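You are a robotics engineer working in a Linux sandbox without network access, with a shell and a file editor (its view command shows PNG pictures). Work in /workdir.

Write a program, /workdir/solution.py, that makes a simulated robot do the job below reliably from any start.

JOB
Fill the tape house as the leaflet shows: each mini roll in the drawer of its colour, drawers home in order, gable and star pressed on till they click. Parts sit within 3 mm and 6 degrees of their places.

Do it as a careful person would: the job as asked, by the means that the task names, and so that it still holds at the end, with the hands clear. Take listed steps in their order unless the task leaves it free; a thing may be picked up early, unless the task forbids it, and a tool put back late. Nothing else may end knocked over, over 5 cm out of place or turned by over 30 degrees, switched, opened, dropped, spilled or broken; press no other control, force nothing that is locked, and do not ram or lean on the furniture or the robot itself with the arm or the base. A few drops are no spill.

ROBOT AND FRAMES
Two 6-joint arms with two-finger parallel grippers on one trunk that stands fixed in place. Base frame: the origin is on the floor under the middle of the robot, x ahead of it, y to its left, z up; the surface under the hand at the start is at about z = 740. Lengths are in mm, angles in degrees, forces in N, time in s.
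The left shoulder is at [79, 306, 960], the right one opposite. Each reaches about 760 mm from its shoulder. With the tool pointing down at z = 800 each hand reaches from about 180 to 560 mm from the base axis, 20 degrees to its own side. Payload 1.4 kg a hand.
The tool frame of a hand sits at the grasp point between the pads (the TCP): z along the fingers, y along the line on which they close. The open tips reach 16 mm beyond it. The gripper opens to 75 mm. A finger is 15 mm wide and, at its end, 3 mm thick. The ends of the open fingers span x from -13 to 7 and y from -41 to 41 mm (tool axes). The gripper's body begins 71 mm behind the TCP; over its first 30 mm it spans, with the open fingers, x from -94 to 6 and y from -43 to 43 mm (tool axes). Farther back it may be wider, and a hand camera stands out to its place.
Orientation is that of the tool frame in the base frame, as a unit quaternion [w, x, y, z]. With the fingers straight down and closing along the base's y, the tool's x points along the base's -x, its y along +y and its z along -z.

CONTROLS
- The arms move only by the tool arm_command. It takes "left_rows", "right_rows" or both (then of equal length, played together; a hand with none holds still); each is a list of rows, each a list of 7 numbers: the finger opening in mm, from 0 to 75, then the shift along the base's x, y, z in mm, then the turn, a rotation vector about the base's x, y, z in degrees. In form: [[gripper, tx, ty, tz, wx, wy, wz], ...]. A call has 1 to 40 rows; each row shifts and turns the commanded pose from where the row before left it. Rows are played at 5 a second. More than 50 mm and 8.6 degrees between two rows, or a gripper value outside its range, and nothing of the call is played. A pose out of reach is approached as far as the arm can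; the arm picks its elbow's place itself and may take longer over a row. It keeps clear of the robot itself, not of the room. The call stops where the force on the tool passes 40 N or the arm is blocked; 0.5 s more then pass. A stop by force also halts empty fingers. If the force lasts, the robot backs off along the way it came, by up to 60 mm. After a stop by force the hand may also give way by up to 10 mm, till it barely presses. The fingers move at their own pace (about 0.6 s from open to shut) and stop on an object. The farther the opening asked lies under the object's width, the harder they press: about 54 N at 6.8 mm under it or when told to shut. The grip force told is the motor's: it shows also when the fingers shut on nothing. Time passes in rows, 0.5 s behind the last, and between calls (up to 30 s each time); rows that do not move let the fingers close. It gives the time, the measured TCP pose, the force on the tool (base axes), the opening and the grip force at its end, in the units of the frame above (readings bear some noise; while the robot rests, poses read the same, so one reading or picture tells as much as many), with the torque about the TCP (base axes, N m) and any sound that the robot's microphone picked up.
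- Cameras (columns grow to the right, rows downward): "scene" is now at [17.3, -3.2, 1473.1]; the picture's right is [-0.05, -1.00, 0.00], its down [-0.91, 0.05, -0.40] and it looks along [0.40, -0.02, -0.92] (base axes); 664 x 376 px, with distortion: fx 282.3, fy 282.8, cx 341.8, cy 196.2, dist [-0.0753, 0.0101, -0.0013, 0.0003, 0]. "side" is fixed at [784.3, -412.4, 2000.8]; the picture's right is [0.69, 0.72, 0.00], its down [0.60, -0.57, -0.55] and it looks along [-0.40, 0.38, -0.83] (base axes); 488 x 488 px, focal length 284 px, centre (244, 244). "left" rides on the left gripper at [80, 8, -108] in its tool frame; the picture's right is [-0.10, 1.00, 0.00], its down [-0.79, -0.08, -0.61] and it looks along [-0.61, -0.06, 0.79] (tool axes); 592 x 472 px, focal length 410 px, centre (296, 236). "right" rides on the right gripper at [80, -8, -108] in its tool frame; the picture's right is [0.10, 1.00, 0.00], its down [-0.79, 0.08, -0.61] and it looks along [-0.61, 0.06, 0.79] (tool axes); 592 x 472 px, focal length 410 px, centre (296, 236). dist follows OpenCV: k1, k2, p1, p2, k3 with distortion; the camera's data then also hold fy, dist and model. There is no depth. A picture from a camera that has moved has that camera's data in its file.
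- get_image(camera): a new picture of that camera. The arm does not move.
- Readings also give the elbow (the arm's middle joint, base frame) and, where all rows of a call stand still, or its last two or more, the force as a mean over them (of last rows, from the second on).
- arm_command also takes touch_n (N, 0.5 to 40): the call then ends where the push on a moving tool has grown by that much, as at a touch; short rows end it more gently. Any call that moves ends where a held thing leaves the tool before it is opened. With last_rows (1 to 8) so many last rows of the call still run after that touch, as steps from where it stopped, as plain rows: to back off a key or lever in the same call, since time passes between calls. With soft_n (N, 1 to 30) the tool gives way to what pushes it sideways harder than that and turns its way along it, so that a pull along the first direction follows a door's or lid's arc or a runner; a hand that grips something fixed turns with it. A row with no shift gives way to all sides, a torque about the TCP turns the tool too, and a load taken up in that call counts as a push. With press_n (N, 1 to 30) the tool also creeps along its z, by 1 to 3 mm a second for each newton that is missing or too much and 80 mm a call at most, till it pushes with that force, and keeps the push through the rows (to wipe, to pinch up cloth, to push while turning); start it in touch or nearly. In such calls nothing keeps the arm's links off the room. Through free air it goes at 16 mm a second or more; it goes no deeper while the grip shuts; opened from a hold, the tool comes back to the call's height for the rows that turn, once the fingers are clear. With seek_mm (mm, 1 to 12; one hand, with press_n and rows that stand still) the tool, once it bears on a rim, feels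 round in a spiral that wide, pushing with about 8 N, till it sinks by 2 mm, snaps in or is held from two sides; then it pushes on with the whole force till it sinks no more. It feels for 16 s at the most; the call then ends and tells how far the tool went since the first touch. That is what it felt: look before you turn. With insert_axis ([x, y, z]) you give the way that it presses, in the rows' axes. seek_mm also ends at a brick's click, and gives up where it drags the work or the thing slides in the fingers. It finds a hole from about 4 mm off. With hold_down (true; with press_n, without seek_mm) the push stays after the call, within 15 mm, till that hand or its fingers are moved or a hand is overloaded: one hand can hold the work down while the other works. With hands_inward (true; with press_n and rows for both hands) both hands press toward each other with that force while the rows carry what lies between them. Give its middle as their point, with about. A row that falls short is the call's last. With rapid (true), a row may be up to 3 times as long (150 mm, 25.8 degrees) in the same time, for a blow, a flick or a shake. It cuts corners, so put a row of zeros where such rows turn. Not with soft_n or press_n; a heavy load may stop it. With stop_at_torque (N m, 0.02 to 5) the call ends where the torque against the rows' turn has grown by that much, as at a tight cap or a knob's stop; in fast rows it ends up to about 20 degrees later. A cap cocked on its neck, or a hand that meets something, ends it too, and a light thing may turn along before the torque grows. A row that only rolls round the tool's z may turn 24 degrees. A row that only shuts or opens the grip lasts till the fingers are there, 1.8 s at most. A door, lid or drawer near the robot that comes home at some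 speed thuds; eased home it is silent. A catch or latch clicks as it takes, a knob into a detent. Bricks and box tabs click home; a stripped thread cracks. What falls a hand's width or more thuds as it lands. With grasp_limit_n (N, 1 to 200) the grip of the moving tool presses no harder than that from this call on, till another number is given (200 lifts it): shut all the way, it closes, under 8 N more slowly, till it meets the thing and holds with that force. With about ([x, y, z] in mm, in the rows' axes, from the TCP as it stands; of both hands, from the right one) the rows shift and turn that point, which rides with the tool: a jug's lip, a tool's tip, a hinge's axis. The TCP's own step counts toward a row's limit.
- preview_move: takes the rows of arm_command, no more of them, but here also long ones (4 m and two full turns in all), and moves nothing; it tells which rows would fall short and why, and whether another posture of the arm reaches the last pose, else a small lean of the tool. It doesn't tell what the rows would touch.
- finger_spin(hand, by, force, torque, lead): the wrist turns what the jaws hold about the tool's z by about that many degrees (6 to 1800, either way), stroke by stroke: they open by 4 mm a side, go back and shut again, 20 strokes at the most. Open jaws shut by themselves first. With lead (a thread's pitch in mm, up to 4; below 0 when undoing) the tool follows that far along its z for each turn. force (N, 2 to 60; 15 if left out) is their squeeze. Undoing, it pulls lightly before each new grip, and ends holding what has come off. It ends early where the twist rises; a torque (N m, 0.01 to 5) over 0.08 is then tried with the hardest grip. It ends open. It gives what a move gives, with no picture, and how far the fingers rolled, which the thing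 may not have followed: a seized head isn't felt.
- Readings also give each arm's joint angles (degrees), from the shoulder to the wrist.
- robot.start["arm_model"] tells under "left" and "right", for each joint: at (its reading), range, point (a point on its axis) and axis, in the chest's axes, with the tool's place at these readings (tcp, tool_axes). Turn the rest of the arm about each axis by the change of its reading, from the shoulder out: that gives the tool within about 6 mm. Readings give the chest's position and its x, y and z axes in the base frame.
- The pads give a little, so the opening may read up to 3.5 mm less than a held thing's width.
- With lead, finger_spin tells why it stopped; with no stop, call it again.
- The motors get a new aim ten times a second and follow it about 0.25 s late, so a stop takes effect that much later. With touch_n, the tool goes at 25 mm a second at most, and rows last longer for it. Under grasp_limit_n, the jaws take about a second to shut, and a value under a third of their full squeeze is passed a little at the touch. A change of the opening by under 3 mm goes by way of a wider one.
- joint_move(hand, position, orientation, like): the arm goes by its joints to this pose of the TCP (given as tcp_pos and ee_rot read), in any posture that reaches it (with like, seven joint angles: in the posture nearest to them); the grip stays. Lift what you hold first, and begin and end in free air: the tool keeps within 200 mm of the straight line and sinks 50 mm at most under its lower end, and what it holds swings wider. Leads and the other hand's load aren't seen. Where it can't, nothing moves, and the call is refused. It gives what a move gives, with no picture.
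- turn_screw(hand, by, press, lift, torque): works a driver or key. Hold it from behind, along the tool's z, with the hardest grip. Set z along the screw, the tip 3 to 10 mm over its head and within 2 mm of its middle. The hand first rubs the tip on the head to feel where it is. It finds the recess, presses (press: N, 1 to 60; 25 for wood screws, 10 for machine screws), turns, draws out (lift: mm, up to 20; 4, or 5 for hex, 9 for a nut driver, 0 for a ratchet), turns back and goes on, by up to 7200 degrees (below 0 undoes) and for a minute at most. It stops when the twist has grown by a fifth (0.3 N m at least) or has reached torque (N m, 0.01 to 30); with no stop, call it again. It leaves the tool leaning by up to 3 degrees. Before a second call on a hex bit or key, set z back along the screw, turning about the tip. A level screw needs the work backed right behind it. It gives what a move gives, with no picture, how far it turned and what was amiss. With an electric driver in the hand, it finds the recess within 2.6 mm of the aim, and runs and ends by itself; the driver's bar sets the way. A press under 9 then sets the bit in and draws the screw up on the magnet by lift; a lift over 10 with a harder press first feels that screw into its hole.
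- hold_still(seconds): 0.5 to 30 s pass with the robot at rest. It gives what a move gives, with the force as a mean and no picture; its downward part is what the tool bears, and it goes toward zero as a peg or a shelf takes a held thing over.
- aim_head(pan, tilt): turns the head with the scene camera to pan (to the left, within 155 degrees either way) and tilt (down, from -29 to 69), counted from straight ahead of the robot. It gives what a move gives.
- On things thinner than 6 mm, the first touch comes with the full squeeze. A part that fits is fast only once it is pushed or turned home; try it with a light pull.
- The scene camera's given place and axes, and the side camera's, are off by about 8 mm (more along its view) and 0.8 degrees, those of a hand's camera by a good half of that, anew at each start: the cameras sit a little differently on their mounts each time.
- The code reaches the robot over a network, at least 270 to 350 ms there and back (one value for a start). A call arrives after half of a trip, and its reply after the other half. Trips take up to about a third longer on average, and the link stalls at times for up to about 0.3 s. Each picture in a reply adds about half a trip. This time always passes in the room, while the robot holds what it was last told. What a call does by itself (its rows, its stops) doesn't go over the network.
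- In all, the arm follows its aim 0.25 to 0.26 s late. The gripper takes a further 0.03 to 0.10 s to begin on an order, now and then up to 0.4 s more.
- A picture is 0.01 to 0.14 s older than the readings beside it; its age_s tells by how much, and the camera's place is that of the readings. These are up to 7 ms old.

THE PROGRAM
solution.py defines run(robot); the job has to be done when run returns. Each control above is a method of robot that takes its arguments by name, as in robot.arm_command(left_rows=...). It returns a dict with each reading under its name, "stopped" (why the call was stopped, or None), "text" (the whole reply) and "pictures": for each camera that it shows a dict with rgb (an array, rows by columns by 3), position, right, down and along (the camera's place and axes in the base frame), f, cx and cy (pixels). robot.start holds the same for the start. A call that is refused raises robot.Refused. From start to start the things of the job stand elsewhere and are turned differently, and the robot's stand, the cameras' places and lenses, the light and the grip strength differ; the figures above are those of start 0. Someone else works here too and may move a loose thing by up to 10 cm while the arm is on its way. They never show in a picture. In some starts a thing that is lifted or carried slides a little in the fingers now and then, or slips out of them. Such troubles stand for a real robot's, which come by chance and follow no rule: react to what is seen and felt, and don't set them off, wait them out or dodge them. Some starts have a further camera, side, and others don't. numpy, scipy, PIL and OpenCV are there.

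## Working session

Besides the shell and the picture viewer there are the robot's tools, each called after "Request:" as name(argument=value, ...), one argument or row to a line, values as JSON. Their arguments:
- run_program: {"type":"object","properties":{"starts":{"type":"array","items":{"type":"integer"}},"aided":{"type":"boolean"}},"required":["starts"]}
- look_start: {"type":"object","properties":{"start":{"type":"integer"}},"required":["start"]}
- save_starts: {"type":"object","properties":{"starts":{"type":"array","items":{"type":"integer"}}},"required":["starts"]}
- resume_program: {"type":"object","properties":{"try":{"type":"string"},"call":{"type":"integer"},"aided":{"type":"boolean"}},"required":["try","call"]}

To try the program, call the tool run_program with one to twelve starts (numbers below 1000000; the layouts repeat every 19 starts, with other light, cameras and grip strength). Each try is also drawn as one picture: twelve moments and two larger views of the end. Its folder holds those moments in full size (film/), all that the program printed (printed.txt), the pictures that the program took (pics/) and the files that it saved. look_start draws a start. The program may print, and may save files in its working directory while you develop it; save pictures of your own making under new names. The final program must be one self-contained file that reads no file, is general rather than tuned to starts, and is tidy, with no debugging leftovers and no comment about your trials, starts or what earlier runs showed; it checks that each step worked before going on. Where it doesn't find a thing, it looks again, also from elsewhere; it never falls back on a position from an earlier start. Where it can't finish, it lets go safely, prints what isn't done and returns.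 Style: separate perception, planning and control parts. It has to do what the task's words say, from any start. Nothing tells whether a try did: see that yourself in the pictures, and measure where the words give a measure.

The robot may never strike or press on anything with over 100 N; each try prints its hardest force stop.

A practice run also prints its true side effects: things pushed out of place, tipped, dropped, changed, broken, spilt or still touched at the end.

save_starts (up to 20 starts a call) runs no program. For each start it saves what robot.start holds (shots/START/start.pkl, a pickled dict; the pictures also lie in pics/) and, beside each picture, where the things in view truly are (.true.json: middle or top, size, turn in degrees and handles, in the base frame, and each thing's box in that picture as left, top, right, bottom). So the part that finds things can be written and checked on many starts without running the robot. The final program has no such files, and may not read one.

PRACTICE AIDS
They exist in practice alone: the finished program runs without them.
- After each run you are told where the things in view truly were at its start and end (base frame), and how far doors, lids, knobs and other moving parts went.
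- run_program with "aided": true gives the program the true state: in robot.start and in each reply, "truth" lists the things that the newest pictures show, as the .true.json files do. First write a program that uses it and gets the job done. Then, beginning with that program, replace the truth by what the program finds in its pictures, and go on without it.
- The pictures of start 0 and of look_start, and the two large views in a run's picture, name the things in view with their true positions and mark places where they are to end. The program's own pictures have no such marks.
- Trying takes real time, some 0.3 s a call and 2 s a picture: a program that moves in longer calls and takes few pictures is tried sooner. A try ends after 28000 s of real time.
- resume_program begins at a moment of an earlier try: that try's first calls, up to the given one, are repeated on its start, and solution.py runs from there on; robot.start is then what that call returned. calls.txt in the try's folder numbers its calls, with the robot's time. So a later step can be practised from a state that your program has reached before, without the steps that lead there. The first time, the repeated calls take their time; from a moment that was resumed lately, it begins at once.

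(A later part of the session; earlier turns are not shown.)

```bash
cd /workdir/dev; sed -n '40,70p;195,260p' ../runs/032_start141/notes.txt | cut -c1-200; cat sh1.py | head -40
```

```text
[58 118]    str err [-0.3 -0.1 -2.  -0.1  0.6 -0. ] w47.6 
[59 118]    see orange drawer 0.57/0.96 m0 [ 0.   0.1  1.6 -0.   0.4  0. ]
[59 118] set_down right
[62 124]    str err [ 0.5 -0.7  1.1  0.1 -0.  -0.1] w47.6 
[62 124] release right
[64 127]    str err [ 1.4 -0.   0.8 -0.1 -0.4 -0.1] w68.0 
[65 127]    see orange drawer 0.60/1.00 m0
[65 127] bring_near green roll
[65 127] bring_near blue drawer
[65 127] bring_near purple roll
[65 127] bring_near yellow roll
[65 127] bring_near white roll
[65 127] slide white roll Move(right c704 w0 tilt53 tw0@-4 -> [ 728. -277.] yaw-0 [])
[67 133]    see white roll 0.54/1.00 m0
[68 135]    str err [-0.1 -0.6  0.2  0.  -0.  -0.1] w0.1 
[69 135]    see white roll 0.56/1.00 m0
[70 137]    nudge [ 0.8 -1.6 -0.5] -> [-0.6  1.  -1.8] J [1, 2, 3, 4, 5, 6]
[71 137]    see white roll 0.55/1.00 m0
[72 139]    str err [ 0.6  0.4  1.1 -0.1  0.   0.2] w0.1 
[74 144]    str err [-1.5  0.2 -1.   0.1  0.4 -0.3] w0.1 
[75 144] find white roll
[77 149] carry_out white roll Move(right c100 w35 tilt52 tw0@-3 -> [ 475. -350.] yaw0 [])
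[77 149] pick right white roll Grasp(w35 tilt52)
[79 152]    see white roll 0.71/0.31 m0
[80 154]    str err [-1.7  0.3 -2.3  0.2  0.4  0.1] w55.2 
[82 154] !! the white roll does not show where it should
[82 154]    see white roll None m5
[83 156]    str err [ 0.6  0.4 -0.7  0.  -0.2 -0.1] w55.2 
[83 156] find white roll
[85 159] bring_near white roll
[85 159] bring_near blue roll
[211 393]    str err [ 0.8  1.7  1.9 -0.1 -0.6  0.1] w26.0 
[212 396]    str err [ 0.4 -0.9 -0.6 -0.1 -0.3  0.2] w70.1 
[213 396]    see house 0.73/0.65 m0 red drawer 0.65/0.35 m0 [-0.7  0.3  0.1  0.   0.1 -0. ]
[213 396] stow white
[213 396] carry_out white drawer Move(left c50 w48 tilt30 tw0@0 -> [359.  19.] yaw-2 [])
[213 396] pick left white drawer Grasp(w48 tilt30)
[216 404]    see white drawer 0.63/1.00 m0
[217 407]    str err [ 0.3  0.2 -0.6 -0.3  0.1  0.3] w68.3 
[218 407]    see white drawer 0.52/1.00 m0
[218 407] clasp left white drawer Grasp(w48 tilt30)
[220 411]    str err [ 0.3  0.  -0.3  0.  -0.1  0. ] w47.6 
[221 411]    see white drawer 0.56/0.91 m0 [ 0.   0.   2.2  0.  -0.1 -0.1]
[221 411] set_down left
[224 419]    str err [ 1.1 -0.6  1.1 -0.  -0.2 -0.2] w47.5 
[224 419] release left
[226 422]    str err [ 1.   1.3 -0.3  0.2  0.1  0.1] w67.3 
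[227 422]    see white drawer 0.59/1.00 m0
[227 422] carry_out white roll Move(right c89 w35 tilt52 tw0@-3 -> [ 550. -400.] yaw0 [])
[227 422] pick right white roll Grasp(w35 tilt52)
[230 431]    see white roll 0.68/0.38 m0
[231 433]    str err [-1.1  1.1 -1.1  0.1  0.1  0. ] w54.9 
[233 433] !! the white roll does not show where it should
[233 433]    see white roll None m5
[234 435]    str err [-1.   1.1 -1.1  0.3  0.3  0.1] w54.9 
[234 435] find white roll
[236 438] stow white
[236 438] carry_out white roll Move(right c89 w35 tilt52 tw0@-3 -> [ 550. -400.] yaw0 [])
[236 438] pick right white roll Grasp(w35 tilt52)
[238 442]    see white roll 0.70/0.35 m0
[239 444]    str err [-1.1  0.6 -2.5  0.2  0.2  0.3] w54.9 
[241 444] !! the white roll does not show where it should
[241 444]    see white roll None m5
[242 446]    str err [-0.3  0.9 -0.4  0.   0.1  0.1] w54.9 
[242 446] find white roll
[244 449] stow white
[244 449] carry_out white roll Move(right c89 w35 tilt52 tw0@-3 -> [ 550. -400.] yaw0 [])
[244 449] pick right white roll Grasp(w35 tilt52)
[246 453]    see white roll 0.70/0.36 m0
[247 455]    str err [-0.2  1.2  0.7 -0.  -0.1  0.2] w54.9 
[249 455] !! the white roll does not show where it should
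[249 455]    see white roll None m5
[250 458]    str err [ 1.2  0.1  1.2  0.2 -0.2 -0.1] w54.9 
[250 458] find white roll
[252 460] stow white
[252 460] carry_out white roll Move(right c89 w35 tilt52 tw0@-3 -> [ 550. -400.] yaw0 [])
[252 460] pick right white roll Grasp(w35 tilt52)
[254 464]    see white roll 0.65/0.40 m0
[255 466]    str err [-1.2  0.6 -1.9  0.   0.5 -0.1] w54.9 
[257 466] !! the white roll does not show where it should
[257 466]    see white roll None m5
[258 468]    str err [ 0.3 -0.2 -0.9 -0.  -0.1 -0. ] w54.9 
[258 468] find white roll
[260 471] stow white
[260 471] carry_out white roll Move(right c89 w35 tilt52 tw0@-3 -> [ 550. -400.] yaw0 [])
[260 471] pick right white roll Grasp(w35 tilt52)
[263 474]    see white roll 0.54/0.29 m0
[264 478]    str err [ 1.9  0.3  2.1  0.  -0.5 -0.1] w54.9 
[266 478]    see white roll 0.56/0.30 m0
[267 480]    str err [-0.9  0.1 -1.6  0.2  0.1 -0.2] w54.9 
[269 480] !! the white roll does not show where it should
[269 480]    see white roll None m5
[270 483]    str err [-3.   0.2 -5.2  0.1  0.8  0.2] w54.9 
[270 483] GIVE UP 
# show pictures at calls with model overlay: sh1.py run n1 n2 ... [-n] (-n: use current solution.py)
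from replay import *
import lib
run=sys.argv[1];ns=[int(a) for a in sys.argv[2:] if a.isdigit()];ims=[];sc=float(os.environ.get('SC',1.3));crop=eval(os.environ.get('CROP','None'))
def setup(G):
    ob=G['World'].observe
    def observe(s,arm,pic,*a,**k):
        v=ob(s,arm,pic,*a,**k)
        if G['R'].n in ns:
            ims.append(lib.draw(pic,[(t.shape,v.guess(t)) for t in s.things],sc,crop,screens=v.hands()))
            print(G['R'].n,[(G['NOUNS'][t.shape],t.colour,round(t.sighting.support,2) if t.sighting else None,t.missed) for t in s.things if v.coverage(t)>3])
        return v
    G['World'].observe=observe
G=replay(run,max(ns)+1,src='/workdir/solution.py' if '-n' in sys.argv else None,setup=setup,quiet=True)
lib.tile(ims,min(len(ims),int(os.environ.get('COLS',2))))
```

```bash
cd /workdir/dev; cat src/85_job.py src/80_survey.py
```

```text
# =============================================================================
# The job
# =============================================================================

class Job:
    """The steps of the job. Each starts from the things as they are known, so each can be tried again."""

    def __init__(self, robot):
        self.world = World()
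        self.arms = [Arm(robot, name, self.world) for name in ("left", "right")]
        self.kit = {}

    @property
    def house(self):
        return self.kit[HOUSE]

    def find_kit(self):
        self.kit = survey(self.world)
        self.house.first_pose = WORK_PLACE

    def work_zone(self):
        return WORK_ZONE, self.house.pose if astray(self.house.pose) < 30 else WORK_PLACE

    def in_work_zone(self, thing):
        return room_among([self.work_zone()], skin_of([thing], np.eye(4))[None])[0] < 0

    def clear(self, thing, shunned=()):
        carry_out(thing, required(plan_clearing(self.world, thing, [self.work_zone(), *shunned]), f"move the {thing}"))

    def slide(self, thing, move):
        """Slides a thing, or else first lifts what is in its way."""
        for blocker in move.blockers:
            self.clear(blocker, [swept(self.world, thing, move, 40.0)])
        if not move.blockers:
            slide(thing, move)

    def bring_house(self):
        for _ in range(12):
            if astray(self.house.pose) < 22:
                return
            self.slide(self.house, required(plan_house_slide(self.world, self.house), "bring the house within reach"))
        raise Trouble("the house does not come within reach")

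    def clear_work_zone(self, but=None):
        for thing in self.world.things:
            if thing.shape in SMALL and not thing.bearer and thing is not but and self.in_work_zone(thing):
                self.clear(thing)

    def fetch(self, thing):
        """Draws a small part nearer, and moves other things out of its way, till it can be taken."""
        for _ in range(14):
            if graspable(self.world, thing):
                return
            move = plan_fetching(self.world, thing)
            if move:
                self.slide(thing, move)
            else:
                self.make_way(barriers(self.world, thing), f"get at the {thing}")
        raise Trouble(f"the {thing} does not come within reach")

    def make_way(self, options, purpose):
        """Moves the first of some things that can leave the zone that it bars."""
        for thing, way in options:
            if thing.shape in SMALL:
                return self.clear(thing, [way])
            move = plan_aside(self.world, thing, [way] if thing is self.house else [way, self.work_zone()])
            if move:
                return self.slide(thing, move)
        raise Trouble(f"there is no way to {purpose}")

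    def bring_near(self, thing):
        if not handy(self.world, self.house, thing):
            self.fetch(thing)
            self.clear(thing)

    def gather(self):
        """Brings near, as far as it can, those small parts that could not be taken with the house at its work place."""
        parts = [thing for thing in self.world.things if thing.shape in SMALL]
        for thing in sorted(parts, key=lambda thing: remoteness(self.world, thing.pose[None])[0]):
            with contextlib.suppress(Trouble):
                self.persist(self.bring_near, thing)

    def lay_out(self, *parts):
        """Gets the house to its work place, and some small parts to where they can be taken."""
        self.bring_house()
        for part in parts:
            if not part.bearer and not graspable(self.world, part):
                self.fetch(part)
                self.clear(part)
                self.bring_house()

    def fill(self, roll, drawer):
        world = self.world
        self.clear_work_zone(but=drawer)
        for _ in range(6):
            ready = plan_stowing(world, self.house, drawer)[0] < 60
            move = ready and plan_drop(world, roll, drawer)
            if move and (move.cost < 60 or at_station(self.house, drawer)):
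                yaw = yaw_of(inverse(drawer.pose) @ move.goal)
                pick(move.arm, roll, move.grasp)
                return drop_in(move.arm, drawer, yaw)
            if ready and at_station(self.house, drawer):
                self.clear(roll)
            else:
                self.present(drawer)
        raise Trouble(f"the {roll} and its drawer do not come together")

    def centre(self, roll):
        for allowed in (1.6, 1.7, 1.9, 2.1, 2.3):
            if centred(roll, allowed):
                return
            arm, seat, drawn = required(plan_centring(self.world, roll), f"centre the {roll}")
            centre(arm, roll, seat, drawn)

    def present(self, drawer):
        self.fetch(drawer)
        move = plan_station(self.world, self.house, drawer)
        if move:
            carry_out(drawer, move)
        else:
            self.clear(drawer)

    def take_to_cubby(self, roll, drawer):
        """Brings a filled drawer before its cubby. If its roll shifts on the way, it is set down and centred anew."""
        for allowed in (2.3, 2.6, math.inf):
            self.centre(roll)
            for _ in range(3):
                if plan_stowing(self.world, self.house, drawer)[0] > 60:
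                    self.present(drawer)
            arm, origin = required(plan_stowing(self.world, self.house, drawer)[1], f"put the {drawer} in"), drawer.pose
            pick(arm, drawer, STOWING_GRASP)
            entry = Entry(arm, self.house)
            entry.approach()
            if np.linalg.norm(off_aim(roll)) < allowed:
                return entry
            set_down(arm, upright(*origin[:2, 3], TABLE, yaw_of(origin)))

    def stow(self, colour):
        roll, drawer = self.kit[ROLL, colour], self.kit[DRAWER, colour]
        if drawer.bearer is not self.house:
            self.lay_out(roll, drawer)
            if roll.bearer is not drawer:
                self.fill(roll, drawer)
            self.take_to_cubby(roll, drawer).run()
        push_home(min(self.world.arms, key=lambda arm: gap(arm.pose, drawer.pose)), self.house, drawer)

    def take_from_stand(self, part, bearer):
        """Picks up the gable or the star with a grasp that can also put it on its bearer."""
        world = self.world
        for _ in range(8):
            move = plan_mounting(world, part, bearer)
            if move and move.cost < 110:
                break
            offering = plan_offering(world, part, bearer)
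            making_room = offering or plan_making_room(world, self.house, part, bearer)
            if making_room is None:
                break
            self.slide(part.bearer if offering else self.house, making_room)
        move = required(move, f"take the {part}")
        pick(move.arm, part, move.grasp, PEG + 12.0)

    def mount(self, part_shape, bearer_shape):
        part, bearer = self.kit[part_shape], self.kit[bearer_shape]
        if part.bearer is bearer:
            return
        if part.bearer is None:
            raise Trouble(f"the {part} has fallen")
        if part.bearer not in self.arms:
            self.take_from_stand(part, bearer)
        if mounting_cost(self.world, part, bearer) > 40:
            move = plan_making_room(self.world, self.house, part, bearer)
            if move:
                self.slide(self.house, move)
        Fitting(part.bearer, bearer, mounting_seats(part)[mounting_strains(part, bearer).argmin()]).run()

    def put_back(self, shape):
        world, stand, purpose = self.world, self.kit[shape], f"put the {NOUNS[shape]} back"
        for allowed in (1.0, 1.0, 1.25, 1.25, 1.25, 1.5, 1.5, 1.5):
            if out_of_place(stand.pose, stand.home) < allowed:
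                return
            move = plan_return(world, stand)
            if move:
                self.slide(stand, move)
            elif out_of_place(stand.pose, stand.home) > 1.5:
                move = required(plan_return(world, stand, [self.house]), purpose)
                self.make_way([(self.house, swept(world, stand, move, 180.0))], purpose)
        raise Trouble(f"the {stand} does not go back to its place")

    def inspect(self):
        """Looks at the finished house from either side, and pushes home any drawer that has crept out."""
        drawers = [self.kit[DRAWER, colour] for colour in COLOURS]
        parts = [*drawers, self.kit[GABLE], self.kit[STAR]]
        for part in parts:
            part.loosen(part.play)
        for arm in self.arms:
            arm.other.park()
            view = plan_witness(self.world, arm, self.house.pose @ shift(z=95.0), arm.other, [arm.other.pose])
            arm.travel(required(view, "see the house"), grip=MAX_OPENING)
            watch(arm, self.house)
            parts = [part for part in parts if not part.sighting]
        for drawer in drawers:
            if drawer in parts or sticking_out(drawer) > 2.2:
                self.stow(drawer.name)
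        for part in parts:
            if part not in drawers:
                part.missed = LOST
                find(self.world, part)

    def withdraw(self):
        for arm in self.arms:
            arm.park()

    def recover(self):
        """Empties the hands of all but gable and star, and finds what is missed, so that any step can begin."""
        for arm in self.arms:
            if arm.load and arm.load.shape in (HOUSE, HOLDER, BLOCK):
                release(arm, arm.grasp.opening)
                rise(arm, arm.grasp.lift)
            if arm.load:
                check_load(arm)
            if arm.load and arm.load.shape in SMALL:
                set_down(arm, required(plan_setting_down(self.world, arm), f"set the {arm.load} down"))
        for thing in self.kit.values():
            if thing.missed >= LOST and not thing.bearer and thing.shape in FINDERS and thing.shape is not LEAFLET:
                for roll in self.world.borne_by(thing) * (thing.shape is DRAWER):
                    leave_in(thing, roll)
                find(self.world, thing)
        for roll in self.world.of(ROLL):
            if roll.missed >= LOST and roll.root.shape is DRAWER:
                find(self.world, roll)

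    def persist(self, step, *arguments):
        for left in range(TRIES, -1, -1):
            try:
                self.recover()
                return step(*arguments)
            except Trouble:
                if not left:
                    raise

    def give_up(self):
        """Sets down what the hands hold, and takes them out of the way."""
        for arm in self.arms:
            with contextlib.suppress(Trouble):
                if arm.load:
                    set_down(arm, required(plan_setting_down(self.world, arm), f"set the {arm.load} down"))
            with contextlib.suppress(Trouble):
                if arm.load:
                    lay_down(arm)
                arm.park()

    def run(self):
        steps = {"finding the kit": [self.find_kit], "gathering the far parts": [self.gather],
                 **{f"the {colour} roll and drawer": [self.stow, colour] for colour in COLOURS},
                 "the gable": [self.mount, GABLE, HOUSE], "putting the gable's rest back": [self.put_back, HOLDER],
                 "the star": [self.mount, STAR, GABLE], "putting the star's block back": [self.put_back, BLOCK],
                 "the last check": [self.inspect], "taking the hands away": [self.withdraw]}
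        for name, (step, *arguments) in list(steps.items()):
            try:
                self.persist(step, *arguments)
                del steps[name]
            except Exception as error:
                print(f"Could not finish {name}, as {error}.")
                if step != self.put_back:
                    self.give_up()
                    break
        print(f"Not done: {'; '.join(steps)}." if steps else "The tape house is filled, and gable and star have clicked.")


TRIES = 8


def run(robot):
    Job(robot).run()
# =============================================================================
# The job: finding the kit
# =============================================================================

LARGE = ((LEAFLET, LEAFLET), (FULL_HOLDER, HOLDER), (FULL_BLOCK, BLOCK), (HOUSE, HOUSE))


def missing_shapes(world):
    """The shapes of which not all things have been found for certain."""
    small = [shape for shape in SMALL
             if sum(thing.seen > 1 for colour, thing in world.coloured(shape).items() if colour) < len(COLOURS)]
    return small + [shape for shape, part in LARGE
                    if not any(thing.seen > (shape is not LEAFLET) for thing in world.of(part))]


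def first_looks(world, arm):
    """Calibrates an arm's camera, and looks for the table's rim and the leaflet from well above all things."""
    world.calibrate(arm, arm.picture())
    arm.set_grip(0.0)
    picture = arm.picture()
    world.calibrate(arm, picture)
    world.observe(arm, picture, missing_shapes(world))
    side = arm.chain.side
    above = upright(*arm.chain.shoulder[:2], 990.0, -12.0 * side) @ shift(290.0)
    for yaw in (30.0, 50.0):
        if side not in world.rims:
            arm.travel(above @ pointing(side * yaw, 5.0), alone=False)
            arm.look(*missing_shapes(world))
    arm.travel(shift(60.0, -70.0 * side) @ above @ pointing(-8.0 * side, 28.0), alone=False)
    arm.look(*missing_shapes(world))


def spots_near(place, radius):
    return np.linalg.norm(TABLE_SPOTS[:, :2] - place[:2, 3], axis=1) < radius


def look_around(world, weights, wanted, count):
    """Takes the picture that shows most of the weighted table spots.

    As the count of a search's pictures grows, small parts may be fainter, and what was seen long ago is seen anew.
    """
    weights = weights * (world.inside_rims(TABLE_SPOTS) > 15)
    arm, tool, shown = best_view(world, weights, highest_only=not world.of(LEAFLET))
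    world.unseen = (world.unseen * (1 - 0.4 * shown)) ** (0.9 if count > 8 else 1)
    with contextlib.suppress(NoWay):
        arm.travel(tool, alone=gap(arm.other.pose, tool) < 330)
        arm.look(*wanted, leniency=np.clip(0.012 * (count - 6), 0.0, 0.1))


def survey(world):
    """Looks over the table until the whole kit is known, and names its parts."""
    for arm in world.arms:
        first_looks(world, arm)
    for count in range(48):
        if not missing_shapes(world):
            break
        unsure = sum(spots_near(thing.pose, 40) for thing in world.things if thing.seen < 2)
        weights = world.unseen / world.unseen.max()
        look_around(world, weights * (1 + 4 * unsure) + 40 * unsure * (count % 3 == 2), missing_shapes(world), count)
    else:
        raise Trouble("not all parts of the kit can be found")
    kit = {(shape, colour): thing for shape in SMALL for colour, thing in world.coloured(shape).items() if colour}
    for shape in (HOUSE, HOLDER, BLOCK, LEAFLET):
        kit[shape] = max(world.of(shape), key=lambda thing: thing.seen)
    kit.update({part.shape: part for stand in (HOLDER, BLOCK) for part in world.borne_by(kit[stand])})
    for key, thing in kit.items():
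        thing.name = thing.colour or NOUNS[key]
    for thing in list(world.things):
        if not thing.name and not thing.bearer:
            world.remove(thing)
    return kit


def find(world, thing):
    """Looks for a thing that has gone missing, from where it was last seen outward."""
    world.unseen[:] = 1.0
    for count in range(14):
        if not thing.missed:
            return
        near = sum(spots_near(thing.pose, radius) for radius in (45, 110, 110 + 25 * count ** 1.5))
        look_around(world, world.unseen * near ** 2, [world.sought_as(thing)], count)
    if thing.missed:
        raise Trouble(f"the {thing} cannot be found")
```

```bash
cd /workdir/dev; SC=1.0 timeout 550 python3 sh1.py ../runs/032_start141 79 82 230 233 2>&1 | tail -6
```

```text
79 [('leaflet', None, None, 0), ('roll', 'white', np.float64(0.71), 0), ('drawer', 'blue', np.float64(0.84), 0)]
82 [('leaflet', None, None, 0), ('roll', 'white', None, 0), ('drawer', 'blue', np.float64(0.69), 0)]
230 [('leaflet', None, None, 0), ('roll', 'white', np.float64(0.68), 0), ('drawer', 'blue', np.float64(0.82), 0)]
233 [('leaflet', None, None, 0), ('roll', 'white', None, 0), ('drawer', 'blue', np.float64(0.68), 0)]
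```

View /workdir/v/a.png

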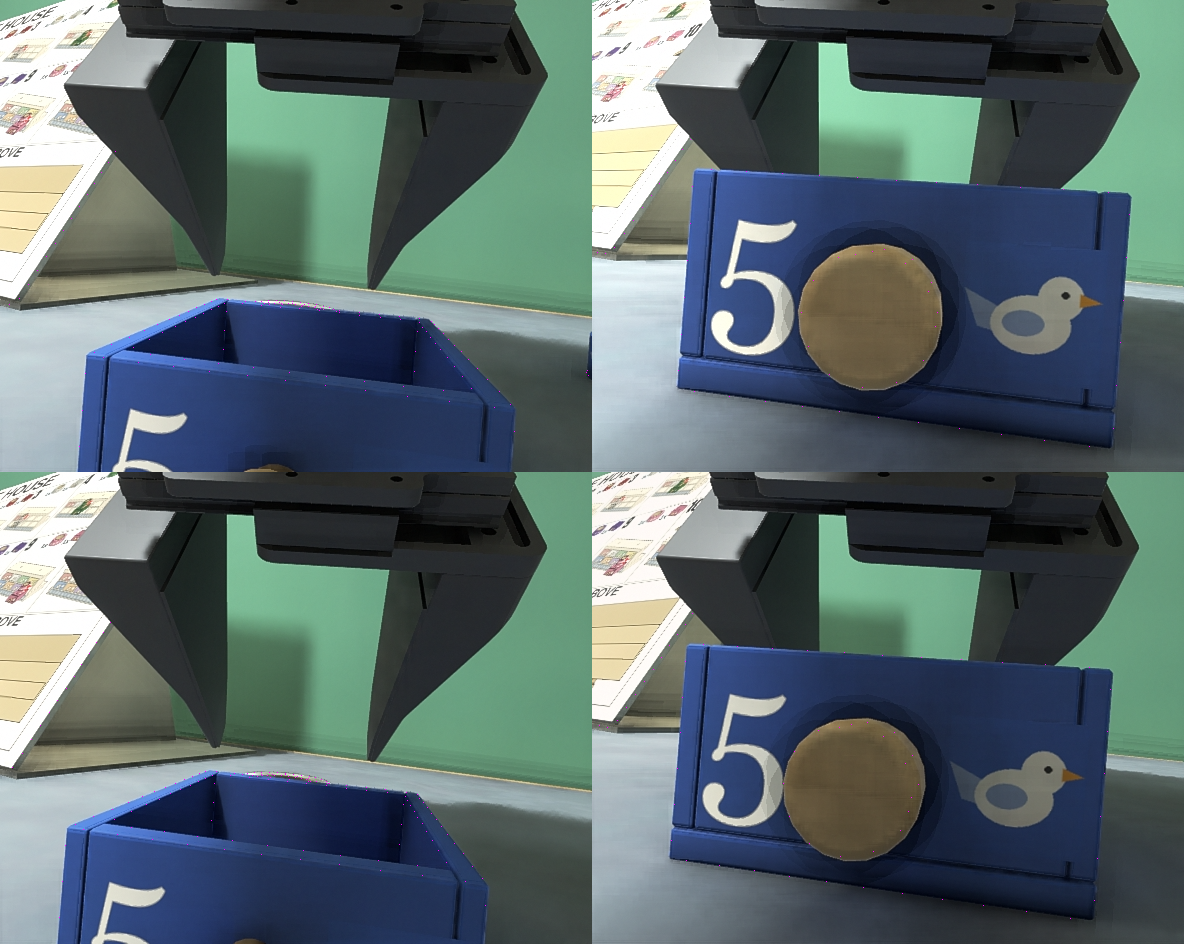

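```bash
cd /workdir/dev; cat src/60_routes.py | sed -n 1,135p
```

```text
# =============================================================================
# Planning: room around the arm, and routes through it
# =============================================================================

def balls(points, radius):
    return np.c_[points, np.full(len(points), radius)]


FINGER_BALLS = np.vstack([balls(finger.skin, 0.0) for finger in FINGERS.values()])
BODY_BALLS = np.vstack([balls(box(np.linspace(-82, -6, 5), np.linspace(-44, 44, 6), (-78, -92)), 13.0),
                        balls(box((-87, -74), np.linspace(-34, 34, 5), [-51]), 9.0),
                        balls(box([-44], [0], (-115, -140, -165)), 42.0), balls(box((0, 25, 50), [0], [-122]), 15.0),
                        balls(box([81], (-8, 8), [-112]), 17.5)])
FINGER_SIDES = np.repeat(list(FINGERS), [len(finger.skin) for finger in FINGERS.values()])
# The forearm and the wrist, with the distance that the robot keeps between its arms.
LINKS = [Shape([prism(circle(radius, 8, (x, 0)), 2, (-50, length))], 50.0)
         for radius, x, length in ((70, FOREARM[0] / 2, 260), (60, 0, 95))]
FAR = 40.0
SCREENS = {HOUSE: 8.0, GABLE: 8.0, LEAFLET: 14.0}  # Tall things, and the room that a line of sight needs from them.
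# The robot's body, as the front, the half width and the height of a low part and a high part.
TRUNK = ((187.0, 430.0, 865.0), (95.0, 1000.0, 1000.0))


def placed(things):
    """Things as obstacles: shapes with poses."""
    return [(thing.shape, thing.pose) for thing in things]


def arm_parts(arm, tool, opening):
    """An arm from its elbow on as obstacles, with its tool at a pose."""
    frames = arm.frames(arm.solve(tool))
    return [*hand_parts(tool, opening), (WRIST, tool), *zip(LINKS, frames[2:4])]


def skin_of(things, frame):
    """Points all over some things, in a frame."""
    return np.vstack([np.zeros((0, 3)), *(carry(inverse(frame) @ thing.pose, thing.shape.skin) for thing in things)])


def room_among(obstacles, points, radii=0.0):
    """For each row of points, the least distance of their balls from any obstacle."""
    radii = np.broadcast_to(radii, points.shape[1])
    room = np.full(len(points), FAR)
    low, high = points.min(axis=1) - radii.max(), points.max(axis=1) + radii.max()
    for shape, place in obstacles:
        corners = carry(place, box(*shape.bulk.bounds.T))
        bottom, top = corners.min(axis=0) - 0.7 * FAR, corners.max(axis=0) + 0.7 * FAR
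        rows = np.flatnonzero(((low < top) & (high > bottom)).all(axis=1))
        near = points[rows]
        row, column = np.nonzero(((near + radii[:, None] > bottom) & (near - radii[:, None] < top)).all(axis=2))
        if len(row):
            gaps = shape.bulk.distance(carry(inverse(place), near[row, column])) - radii[column]
            np.minimum.at(room, rows[row], gaps)
    return room


class Space:
    """The room that an arm, and what it holds, has among the things.

    A wall may stand at the table's rim, unless the arm already is beyond it.
    """

    def __init__(self, world, arm, ignore=(), with_other_hand=False):
        self.world, self.arm = world, arm
        load = skin_of([thing for thing in world.things if thing.root is arm and thing not in ignore], arm.pose)
        self.carried = np.vstack([FINGER_BALLS, BODY_BALLS, balls(load, 0.0)])
        self.obstacles = placed(thing for thing in world.things if thing.root is not arm and thing not in ignore)
        self.obstacles += [part for other in world.arms if with_other_hand and other is not arm
                           for part in arm_parts(other, other.pose, other.opening)]
        points, radii = self.balls(arm.pose[None], arm.joints[None], np.array([arm.opening]))
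        self.beyond_rim = max(RIM_WIDTH, (radii - world.inside_rims(points)).max() + 3.0)

    def balls(self, tools, joints, openings):
        """The centres of the balls that fill the load, the hand and the forearm, and their radii."""
        frames = self.arm.frames(joints)
        hand = carry(tools, self.carried[:, :3])
        hand[:, :len(FINGER_SIDES)] += FINGER_SIDES[:, None] * (tools[:, :3, 1] * openings[:, None] / 2)[:, None]
        links = [carry(frames[2], box([FOREARM[0] / 2], [0], (0, 65, 130, 195))),
                 carry(frames[3], [(0, 0, 0), (0, 0, 50)])]
        return np.concatenate([hand, *links], axis=1), np.r_[self.carried[:, 3], np.full(6, 45.0)]

    def room(self, tools, openings, least_slack=1.5):
        """The room at each tool pose: below zero in a collision or out of reach."""
        joints = self.arm.solve(tools)
        room = np.full(len(tools), -50.0)
        able = slack(joints) > least_slack
        if able.any():
            points, radii = self.balls(tools[able], joints[able], np.broadcast_to(openings, len(tools))[able])
            inside = self.world.inside_rims(points) + self.beyond_rim - radii
            as_read = carry(self.arm.chain.tool(joints[able]), BODY_BALLS[:, :3])
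            as_read[..., 1] = np.abs(as_read[..., 1])
            ahead = [(as_read - corner).max(axis=-1) for corner in TRUNK]
            room[able] = np.min([room_among(self.obstacles, points, radii), inside.min(axis=1),
                                 (np.min(ahead, axis=0) - BODY_BALLS[:, 3]).min(axis=1) + 5.0,
                                 (points[..., 2] - radii).min(axis=1) - TABLE], axis=0)
        return room

    def blind(self, tools, heights=0.0):
        """Whether something tall hides the fingers' place at each tool pose from the camera, raised by some height."""
        tips = carry(tools, [(0, 0, 10)])
        eyes = carry(shift(z=heights) @ tools, [self.arm.mount[:3, 3]])
        sight = eyes + (tips - eyes) * np.linspace(0, 0.73, 9)[:, None]
        hidden = [(room_among([part], sight) < SCREENS[part[0]]) & (room_among([part], tips) > 2)
                  for part in self.obstacles if part[0] in SCREENS]
        return np.any([np.zeros(len(tools)), *hidden], axis=0)


def to_polar(arm, tool):
    """A tool pose as bearing, radius and height from the shoulder's axis, twist, and two angles of swing."""
    x, y, _ = tool[:3, 3] - arm.chain.shoulder
    bearing = math.degrees(math.atan2(y, x))
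    hand = turn("z", -bearing) @ tool @ FINGERS_DOWN
    twist = yaw_of(hand)
    return np.r_[bearing, math.hypot(x, y), tool[2, 3], twist, turn_vector((turn("z", -twist) @ hand)[:3, :3])[:2]]


def from_polar(arm, polar):
    bearing, radius, height, twist = polar.T[:4]
    swing = identities([len(polar)])
    swing[:, :3, :3] = Rotation.from_rotvec(np.c_[polar[:, 4:], np.zeros(len(polar))], degrees=True).as_matrix()
    return upright(*arm.chain.shoulder[:2], height, bearing) @ upright(radius, 0, 0, twist) @ swing @ FINGERS_DOWN


POLAR_SCALE = np.array([7.5, 1.0, 1.0, 3.0, 4.0, 4.0])


def route(space, start, goal, opening, wanted_room=12.0):
    """Tool poses that lead from start to goal clear of all things, low where possible; None if there is no way."""
    arm = space.arm
    ends = np.array([to_polar(arm, start), to_polar(arm, goal)])
    lifts, pulls = grid((0, 30, 65, 100, 150, 210), (0, 70, 160))
    detours = np.c_[np.zeros(len(lifts)), -pulls, lifts, np.zeros((len(lifts), 3))][1:]
    nodes = np.vstack([ends, *(end + detours for end in ends)])
    nodes = np.vstack([nodes, *(np.c_[nodes[2:, :3], np.tile(end[3:], (len(nodes) - 2, 1))] for end in ends)])
    nodes = nodes[np.sort(np.unique(np.c_[nodes, np.arange(len(nodes)) == 1].round(), axis=0, return_index=True)[1])]
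```

```bash
cd /workdir/dev; cat src/64_moves.py
```

```text
# =============================================================================
# Planning: how to take a thing, and where to carry or slide it
# =============================================================================

class Grasp(NamedTuple):
    """The tool's pose in a thing's frame. With no width, the shut fingers push or hook the thing.

    The fingers come down to where they would hold the thing if it were displaced. Closing askew, they swivel it;
    the hand may pull back meanwhile, to keep it off what stands behind. A grasp may need some bend in the elbow,
    and a free sight of the thing from some height.
    """

    seat: np.ndarray
    width: float
    lift: float
    cost: float = 0.0
    displacement: np.ndarray = np.eye(4)
    spare: float = 20.0
    pull: float = 0.0
    bend: float = 0.0
    sight: float = 1000.0

    @property
    def landing(self):
        return shift(self.pull) @ self.displacement @ self.seat

    @property
    def swivel(self):
        return self.displacement if self.width else np.eye(4)

    @property
    def opening(self):
        return min(MAX_OPENING, self.width + self.spare) if self.width else 0.0


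class Move(NamedTuple):
    cost: float
    arm: ArmModel
    grasp: Grasp
    goal: np.ndarray
    blockers: tuple = ()


def pinch(spot, depth, yaw, tilt):
    """The tool with its pads on a spot, and its tips past that spot by a depth."""
    return shift(*spot) @ pointing(yaw, tilt) @ shift(z=depth - 16.0)


def fingertip(spot, yaw, tilt, roll=0.0):
    """The tool with the front corner of its shut fingers on a spot."""
    return shift(*spot) @ pointing(yaw, tilt, roll) @ shift(-7.0, 0.0, -16.0)


def tilt_cost(tilt):
    """The fingers point back toward the robot only where a thing lies too near it for other grasps."""
    return tilt ** 2 / 60 + 40.0 * (tilt < 0)


def small_grasp(seat, width, lift, cost=0.0):
    return Grasp(seat, width, lift, cost, bend=30.0, sight=lift)


def drawer_grasps():
    for tilt, yaw in itertools.product((0, 15, 30, 40, 47, -18), (0, 180)):
        level = 14 + abs(tilt) / 20
        for back in (0.0, 13.0)[:1 + (tilt > 30)]:
            seat = turn("z", yaw) @ pinch((-back, 0, level + 1), 9.0, 0, tilt)
            yield small_grasp(seat, 48.0, 32.0, tilt_cost(tilt) + back)
        yield small_grasp(pinch((-5.9, 0, level), 8.0, yaw + 90, tilt), 59.8, 32.0, tilt_cost(tilt) + 12)


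def full_holder_grasps():
    for y, tilt, yaw, twist in zip(*grid((0, -18, 18, -40, 40), (20, 35, 47, 54), (90, 270), (0, 18, 27, 36, 47))):
        spot, pull = GABLE_IN_HOLDER @ shift(0, y, 52 - 0.6 * abs(y)), 34.0 * (twist > 0)
        yield Grasp(spot @ pinch((0, 0, 0), 8.0, yaw, tilt), 16.0, 40.0, tilt_cost(tilt) + abs(y) / 4 + 1.5 * twist,
                    shift(-pull) @ spot @ turn("z", twist * np.sign(yaw - 180)) @ inverse(spot), 20.0 + 2 * pull, pull)


GRASPS = {
    FULL_HOLDER: list(full_holder_grasps()),
    ROLL: [small_grasp(pinch((0, 0, 12.5 + tilt / 40), 4.0 + tilt / 30, yaw, tilt), 35.0, 22.0, tilt_cost(tilt))
           for tilt in (0, 15, 30, 40, 48, 52, -18) for yaw in range(0, 360, 20)],
    DRAWER: list(drawer_grasps()),
    HOUSE: [Grasp(pinch((28, y, 87), 12.0, yaw, tilt), 56.0, 32.0, tilt_cost(tilt) + abs(y) / 4)
            for tilt in (0, 15, 30, 45) for yaw in (90, 270) for y in (0, -54, 54, -98, 98)],
    GABLE: [Grasp(pinch((0, 0, 52), 16.0, yaw, tilt), 16.0, 48.0, tilt_cost(tilt) + 2.0 * max(0, 30 - tilt))
            for tilt in (0, 10, 20, 30, 40, 48) for yaw in (90, 270)],
    BLOCK: [Grasp(pinch((0, 0, 11 + tilt / 12), 6.0, yaw, tilt), 50.0 if yaw % 180 else 60.0, 24.0, tilt_cost(tilt))
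            for tilt in (15, 30, 40, 47) for yaw in (0, 90, 180, 270)],
    HOLDER: [Grasp(pinch((0, y, 11 + tilt / 15), 6.0, yaw, tilt), 60.0, 24.0, tilt_cost(tilt) + abs(y) / 8)
             for tilt in (0, 25, 45) for yaw in (90, 270) for y in (0, -100, 100)],
    STAR: [*(Grasp(pinch((0, 0, 36), 12.0, yaw, tilt), 12.0, 45.0, tilt_cost(tilt))
             for tilt in (0, 15, 30, 40, 48) for yaw in (90, 270)),
           *(Grasp(pinch((0, 0, 40.4), 10.0, yaw, tilt), 45.6, 40.0, tilt_cost(tilt))
             for tilt in (0, 15, 30, 40, 48) for yaw in (0, 180))]}
STOWING_GRASP = small_grasp(pinch((-21, 0, 16), 8.0, 0, 33), 48.0, 32.0)
PUSHING_SEAT, PUSHING_OPENING = fingertip((-32.1, 0, 0.3), 0, 51), 26.0
CHECKING_SEATS = {side: shift(-78.0, 20.0 * side, 48.0) @ pointing(-20.0 * side, 20.0) for side in (1, -1)}
# Stages of a drawer's way into its cubby: depth, slant (1 is the full one), and room from the wall and the floor.
BEFORE_CUBBY, POISED, NOSED_IN = (-18.0, 1.0, 4.5, 4.5), (-5.0, 1.0, 4.5, 4.0), (5.0, 1.0, 4.5, 4.0)
ENTRY_YAW, ENTRY_PITCH = 8.5, 14.0
# A roll is put a little behind its drawer's middle, as it creeps forward on the way into the cubby.
ROLL_AIM = shift(1.5)
OVER_RIM = ROLL_AIM @ shift(z=28.0)


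def glides(cubby):
    """The later stages, in two moves. In the lower row, the fingers' backs meet the house's top sooner."""
    depth = 30.0 if cubby[2, 3] > 40 else 25.0
    return ((9.0, 0.85, -2.0, -1.0), (16.0, 0.35, -1.0, -0.5)), ((22.0, 0.1, 0.0, 0.0), (depth, 0.0, 0.75, 0.5))


def entering(cubby, side, depth, slant, wall, floor):
    """A drawer's pose in the house's frame, with its nose up and turned away from the wall on one side."""
    mouth = cubby @ shift(-24.3, side * (24.75 - wall), floor)
    return mouth @ turn("z", -ENTRY_YAW * side * slant) @ turn("y", -ENTRY_PITCH * slant) @ shift(depth - 24, -24 * side)


def strain(arm, tools):
    """A cost that grows as the joints near their limits."""
    joints = arm.solve(tools)
    stretch = 2.0 * (48.0 - joints[..., 2]) + 4.0 * (30.0 - joints[..., 2]).clip(0)
    return np.where(slack(joints) > 2.0, np.maximum(2.0 * (20.0 - slack(joints)), stretch).clip(0), np.inf)


def landing_costs(space, tools, grasps):
    """What it costs to come down from above to each tool pose; infinite where the hand has no room."""
    lifts, openings, bends, sights = np.array([(one.lift, one.opening, one.bend, one.sight) for one in grasps]).T
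    costs = strain(space.arm, tools) + 40.0 * space.blind(tools)
    costs[(space.arm.solve(tools)[:, 2] < bends) | space.blind(tools, sights)] = np.inf
    for mishap in space.arm.mishaps:
        costs += 70.0 * (gap(tools, mishap) < 15) * (np.abs(tools - mishap)[:, :3, :3].max(axis=(1, 2)) < 0.12)
    for share in (0.0, 0.5, 1.0):
        able = np.isfinite(costs)
        room = space.room(shift(z=share * lifts[able]) @ tools[able], openings[able])
        costs[able] += np.where(room > 2.0, 3.0 * (7.0 - room).clip(0), np.inf)
    return costs


def takeable(world, arm, place, grasps, ignore=()):
    """The grasps that an arm can take on a thing at some place, with their costs, the cheapest first."""
    if arm.load or not grasps:
        return []
    costs = landing_costs(Space(world, arm, ignore), place @ np.array([grasp.landing for grasp in grasps]), grasps)
    return sorted(((cost + grasp.cost, grasp) for cost, grasp in zip(costs, grasps) if np.isfinite(cost)),
                  key=lambda option: option[0])


def graspable(world, thing):
    return any(takeable(world, arm, thing.pose, GRASPS[thing.shape]) for arm in world.arms)


def plan_carry(world, thing, goals, costs, grasps=None):
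    """The cheapest way to lift a thing to one of the goals, or None."""
    moves = []
    for arm in world.arms:
        space = Space(world, arm, ignore=world.family(thing))
        for cost, grasp in takeable(world, arm, thing.pose, grasps or GRASPS[thing.shape])[:12]:
            best = np.argsort(costs + strain(arm, goals @ grasp.seat))[:14]
            tools = goals[best] @ grasp.seat
            totals = cost + costs[best] + landing_costs(space, tools, [grasp] * len(best))
            totals += np.abs(arm.solve(tools) - arm.solve(thing.pose @ grasp.seat))[:, 5] / 20
            moves.append(Move(totals.min(), arm, grasp, goals[best[totals.argmin()]]))
    return min((move for move in moves if np.isfinite(move.cost)), key=lambda move: move.cost, default=None)


def free_places(world, thing, shunned):
    """Poses in easy reach where a small thing would stand well clear of the others, with their costs."""
    spots = shift(*grid(np.arange(275.0, 600.0, 25.0), np.arange(-650.0, 651.0, 25.0), [TABLE]))
    reach = np.min([gap(spots, pose(arm.chain.shoulder)) for arm in world.arms], axis=0)
    spots = spots[(reach < 520) & (reach > 230) & (world.inside_rims(spots[:, :3, 3]) > 110)]
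    others = placed(other for other in world.things if other.root is other and other is not thing)
    rim = carry(spots, prism([*circle(thing.shape.bulk.radius, 12), (0, 0)], 2, [8.0]))
    room = np.minimum(room_among(others, rim), room_among(shunned, rim) + 10)
    costs = gap(spots, thing.pose) / 6 + 2.0 * (28.0 - room).clip(0)
    best = [k for k in np.argsort(costs) if room[k] > 10][:24]
    yaws = np.arange(-180.0, 180.0, 30.0)
    return (spots[best, None] @ turn("z", yaws)).reshape(-1, 4, 4), np.add.outer(costs[best], np.abs(yaws) / 12).ravel()


def partway(start, goals, shares):
    """Poses on the table that lie some share of the way from a start to goals."""
    x, y, z = (start[:3, 3] + np.multiply.outer(shares, goals[..., :3, 3] - start[:3, 3])).T
    return upright(x, y, z, yaw_of(start) + shares * wrap(yaw_of(goals) - yaw_of(start)))


def sweep(shape, start, goal):
    """The poses through which a shape slides."""
    length = gap(start, goal) + shape.bulk.radius * np.radians(abs(wrap(yaw_of(goal) - yaw_of(start))))
    return partway(start, goal, np.linspace(0, 1, int(length / 20) + 3))


def course(thing, move):
    """The poses through which a thing slides in a move, and those of the tool."""
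    grasp, corners = move.grasp, (thing.pose, thing.pose @ move.grasp.swivel, move.goal)
    poses = np.vstack([sweep(thing.shape, *ends) for ends in zip(corners, corners[1:])])
    return poses, sweep(thing.shape, thing.pose @ grasp.displacement, move.goal) @ grasp.seat


def plan_slide(world, thing, choices, score, least_gain, ignore=()):
    """The slide over the table that lowers a score most, or None. Choices are grasps, each with its goals.

    Small parts that can be lifted away do not bar a slide; they are listed as its blockers.
    """
    family = world.family(thing)
    loose = [other for other in world.things if other.root is other and other.shape in SMALL and other is not thing
             and gap(other.pose, thing.pose) < 400 and graspable(world, other)]
    ignored = [member for other in (*loose, *ignore) for member in world.family(other)]
    fixed = placed(other for other in world.things if other not in ignored + family)
    place, skin, now = thing.pose, skin_of(family, thing.pose), score(thing.pose[None])[0]
    needed = min(6.0, room_among(fixed, carry(place[None], skin))[0] - 1.0)

    @functools.cache
    def clear_between(*ends):
        points = carry(sweep(thing.shape, *(np.frombuffer(end).reshape(4, 4) for end in ends)), skin)
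        return room_among(fixed, points).min() > needed and world.inside_rims(points).min() > 0

    def fits(start, goal):
        return clear_between(start.tobytes(), goal.tobytes())

    scores_of = {key: score(goals) for key, goals in {id(goals): goals for _, goals in choices}.items()}
    goals_of = {id(grasp): goals for grasp, goals in choices if scores_of[id(goals)].min() < now - least_gain}
    grasps = [grasp for grasp, _ in choices if id(grasp) in goals_of and fits(place, place @ grasp.swivel)]
    options = []
    for arm in world.arms:
        for cost, grasp in takeable(world, arm, place, grasps, ignored + family * (thing.shape in SMALL))[:40]:
            goals = goals_of[id(grasp)]
            scores = scores_of[id(goals)]
            strains = [strain(arm, partway(place @ grasp.displacement, goals, share) @ grasp.seat)
                       for share in (0.25, 0.5, 1.0)]
            totals = np.where(scores < now - least_gain, scores + (cost + np.max(strains, axis=0)) / 3, np.inf)
            options += [Move(total, arm, grasp, goal) for total, goal in zip(totals, goals) if np.isfinite(total)]
    moves = []
    options.sort(key=lambda move: move.cost)
    for move in itertools.islice((move for move in options if fits(place @ move.grasp.swivel, move.goal)), 150):
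        poses, tools = course(thing, move)
        tools = np.vstack([tools, shift(z=move.grasp.lift) @ tools[-1:]])
        space = Space(world, move.arm, ignored + family)
        if space.room(tools, move.grasp.opening).min() > 2.0 and np.ptp(np.diff(move.arm.solve(tools), axis=0)) < 90:
            hand = space.balls(tools, move.arm.solve(tools), np.full(len(tools), move.grasp.opening))
            blockers = tuple(other for other in loose if room_among(placed([other]), *hand).min() < 4
                             or room_among([(thing.shape, p) for p in poses], skin_of([other], np.eye(4))[None]) < 7)
            moves.append(move._replace(cost=move.cost + 25.0 * len(blockers), blockers=blockers))
        if len(moves) > 10:
            break
    return min(moves, key=lambda move: move.cost, default=None)


def outward(world, thing):
    """A thing's place, headed away from the nearer shoulder."""
    shoulder = min((arm.chain.shoulder for arm in world.arms), key=lambda spot: gap(pose(spot), thing.pose))
    return upright(*thing.pose[:3, 3], np.degrees(np.arctan2(*(thing.pose[:2, 3] - shoulder[:2])[::-1])))


def steps_around(*lengths):
    angles, ways = grid(np.arange(0.0, 360.0, 15.0), lengths)
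    return shift(ways * np.cos(np.radians(angles)), ways * np.sin(np.radians(angles)))


def core_hooks(roll, heading):
    """Ways to put the shut fingers into a far roll's core, each with the goals that it may be drawn to."""
    goals = steps_around(25.0, 45.0, 70.0) @ roll.pose
    for yaw, tilt, spin in zip(*grid((-20, 0, 20), (35, 45, 50, 53, 56, 60), (0, -40, 40, -75, 75, -100, 100))):
        for rank, depth in enumerate((7.0, 5.5, 4.0)):
            tool, size = dipped(pointing(yaw, tilt, spin), 15.0, depth)
            spare = CORE - size
            if spare > 0.5:
                cost = tilt_cost(tilt) + abs(spin) / 8 + 5.0 * max(0.0, 3 - spare) + 10.0 * rank
                seat = inverse(roll.pose) @ heading @ shift(-max(0.0, spare - 3)) @ tool
                yield Grasp(seat, 0.0, 20.0, cost, sight=0.0), goals


def wall_pinches(drawer, heading):
    """Ways to pinch a far drawer's wall at a near corner, each with the goals that it may be drawn to."""
    for face, side, twist in zip(*grid((0, 90, 180, 270), (1, -1), (0, 12, 24, 36))):
        crossing = turn("z", face) @ upright(-21.0, side * 15.5, 26.0, -side * twist)
        if abs(wrap(yaw_of(drawer.pose @ crossing) - yaw_of(heading))) > 35:
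            continue
        goals = steps_around(25.0, 45.0, 70.0, 100.0, 140.0) @ drawer.pose @ turn("z", -side * twist)
        for past, tilt in zip(*grid((7.0, 9.0, 12.0, 16.0), (40, 46, 51, 54, 57, 60))):
            depth = min(11.0, past / math.tan(math.radians(tilt)) - 0.02 * past ** 2 + 1.0)
            opening = (8.5 + past * math.sin(math.radians(twist))) / math.cos(math.radians(twist)) + 4.0
            landing = crossing @ fingertip((past, side * (opening / 2 + 1.6), -depth), 0, tilt)
            seat = turn("z", face) @ fingertip((past - 21.0, side * 22.5, 26.0 - depth), 0, tilt)
            cost = tilt_cost(tilt) + twist / 2 + 400.0 / past
            yield Grasp(seat, 3.0, 20.0, cost, landing @ inverse(seat), opening - 3.0, sight=0.0), goals


def dipped(tool, rim, depth):
    """A turned tool with its shut fingers sunk below the middle of a rim, and the radius that they take up there."""
    points = carry(tool, HOOK_POINTS)
    sunk = points[points[:, 2] < points[:, 2].min() + depth]
    middle = (sunk.min(axis=0) + sunk.max(axis=0)) / 2
    return pose((0, 0, rim - depth / 2) - middle) @ tool, np.linalg.norm((sunk - middle)[:, :2], axis=1).max()


HOOK_POINTS = np.vstack([finger.bulk.surface(1.5) for finger in FINGERS.values()])
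HOOK_POINTS = HOOK_POINTS[HOOK_POINTS[:, 2] > -12]


def remoteness(world, places, shyness=2.0):
    """How hard a small part is to get at: its distance from the nearer shoulder, and more behind a large thing."""
    ways = np.array([arm.chain.shoulder for arm in world.arms])[:, None] * (1, 1, 0) - places[:, :3, 3] * (1, 1, 0)
    way = ways[np.linalg.norm(ways, axis=2).argmin(axis=0), np.arange(len(places))]
    reach = np.linalg.norm(way, axis=1)
    line = places[:, None, :3, 3] + (way / reach[:, None])[:, None] * np.arange(0, 150, 15)[:, None]
    large = placed(thing for thing in world.things if thing.shape not in SMALL)
    hidden = (36.0 - room_among(large, line + (0, 0, 8))).clip(0, 60)
    return np.maximum(reach, 560 + reach / 20) + shyness * hidden


def awkwardness(places, holds):
    """How hard a thing is to take at these places, by the best of some holds (arms, each with a grasp)."""
    return np.min([grasp.cost / 3 + 3.0 * (15.0 - slack(arm.solve(places @ grasp.seat))).clip(0)
                   for arm, grasp in holds], axis=0)


def pushes(thing):
    """Ways to push a long thing, each with its goals: straight on by its middle, or swung by one end."""
    front, back = thing.shape.bulk.bounds[:, 0]
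    for face, end in zip(*grid((0, 180), (0, 1, -1))):
        middle = shift((front + back) / 2) @ turn("z", face)
        swung = shift(y=-end * 70.0) @ turn("z", -end * np.arange(10.0, 66.0, 5.0)) @ shift(y=end * 70.0)
        goals = thing.pose @ middle @ (swung if end else shift(np.arange(10.0, 170.0, 10.0))) @ inverse(middle)
        for yaw, tilt in zip(*grid((-35, 0, 35), (30, 38, 46, 52, 57))):
            tip = (front - back) / 2 - 15.0 * math.cos(math.radians(tilt)) + 3.0, end * 100, 4.0
            cost = 40.0 * abs(end) + tilt_cost(tilt) + abs(yaw) / 2
            yield Grasp(middle @ fingertip(tip, yaw, tilt), 0.0, 30.0, cost, middle @ shift(-11) @ inverse(middle)), goals


def shoves(world, thing, home):
    """All ways to slide a large thing, with goals around its place and around a home."""
    x, y, yaw = grid((0, -40, -80, -140, 40, 80, 140), (0, -50, 50, -110, 110), np.arange(-90, 91, 15))
    goals = shift(x, y) @ thing.pose @ turn("z", yaw)
    x, y, yaw = grid((0, -30, -70, -110, -150, 30, 70, 120), (0, -35, 35, -90, 90), np.arange(-180, 180, 15))
    middle = shift(thing.shape.bulk.centre[0])
    goals = np.vstack([goals, shift(x, y) @ home @ middle @ turn("z", yaw) @ inverse(middle)])
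    goals = goals[np.abs(wrap(yaw_of(goals) - yaw_of(thing.pose))) < 130]
    grasps = GRASPS.get(world.sought_as(thing)) or GRASPS[thing.shape]
    return [(grasp, goals) for grasp in grasps] + ([] if thing.shape is BLOCK else list(pushes(thing)))


def zone(points, height):
    """The patch of the table that lies under those of some points that are lower than a height, as an obstacle."""
    spots = points[points[..., 2] < TABLE + height][:, :2]
    spots = (spots[:, None] + circle(10.0, 6)).reshape(-1, 2).round(-1)
    return Shape([prism(spots[ConvexHull(spots).vertices], 2, (-200, 200))], 1000.0), shift(z=TABLE)


def swept(world, thing, move, height):
    """The zone through which a thing and the hand pass in a slide."""
    poses, tools = course(thing, move)
    hand, radii = Space(world, move.arm).balls(tools, move.arm.solve(tools), np.full(len(tools), move.grasp.opening))
    hand[..., 2] -= radii
    return zone(np.vstack([*hand, *carry(poses, thing.shape.skin)]), height)


def intrusion(zones, shape, places):
    """How deep a shape at each of these places lies in some zones."""
    points = carry(places, shape.skin[::5])
    depths = [(8.0 - area.bulk.distance(carry(inverse(place), points.reshape(-1, 3)))).clip(0) for area, place in zones]
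    depths = np.sum(depths, axis=0).reshape(len(places), -1)
    return depths.max(axis=1) + 2.0 * depths.mean(axis=1)
```

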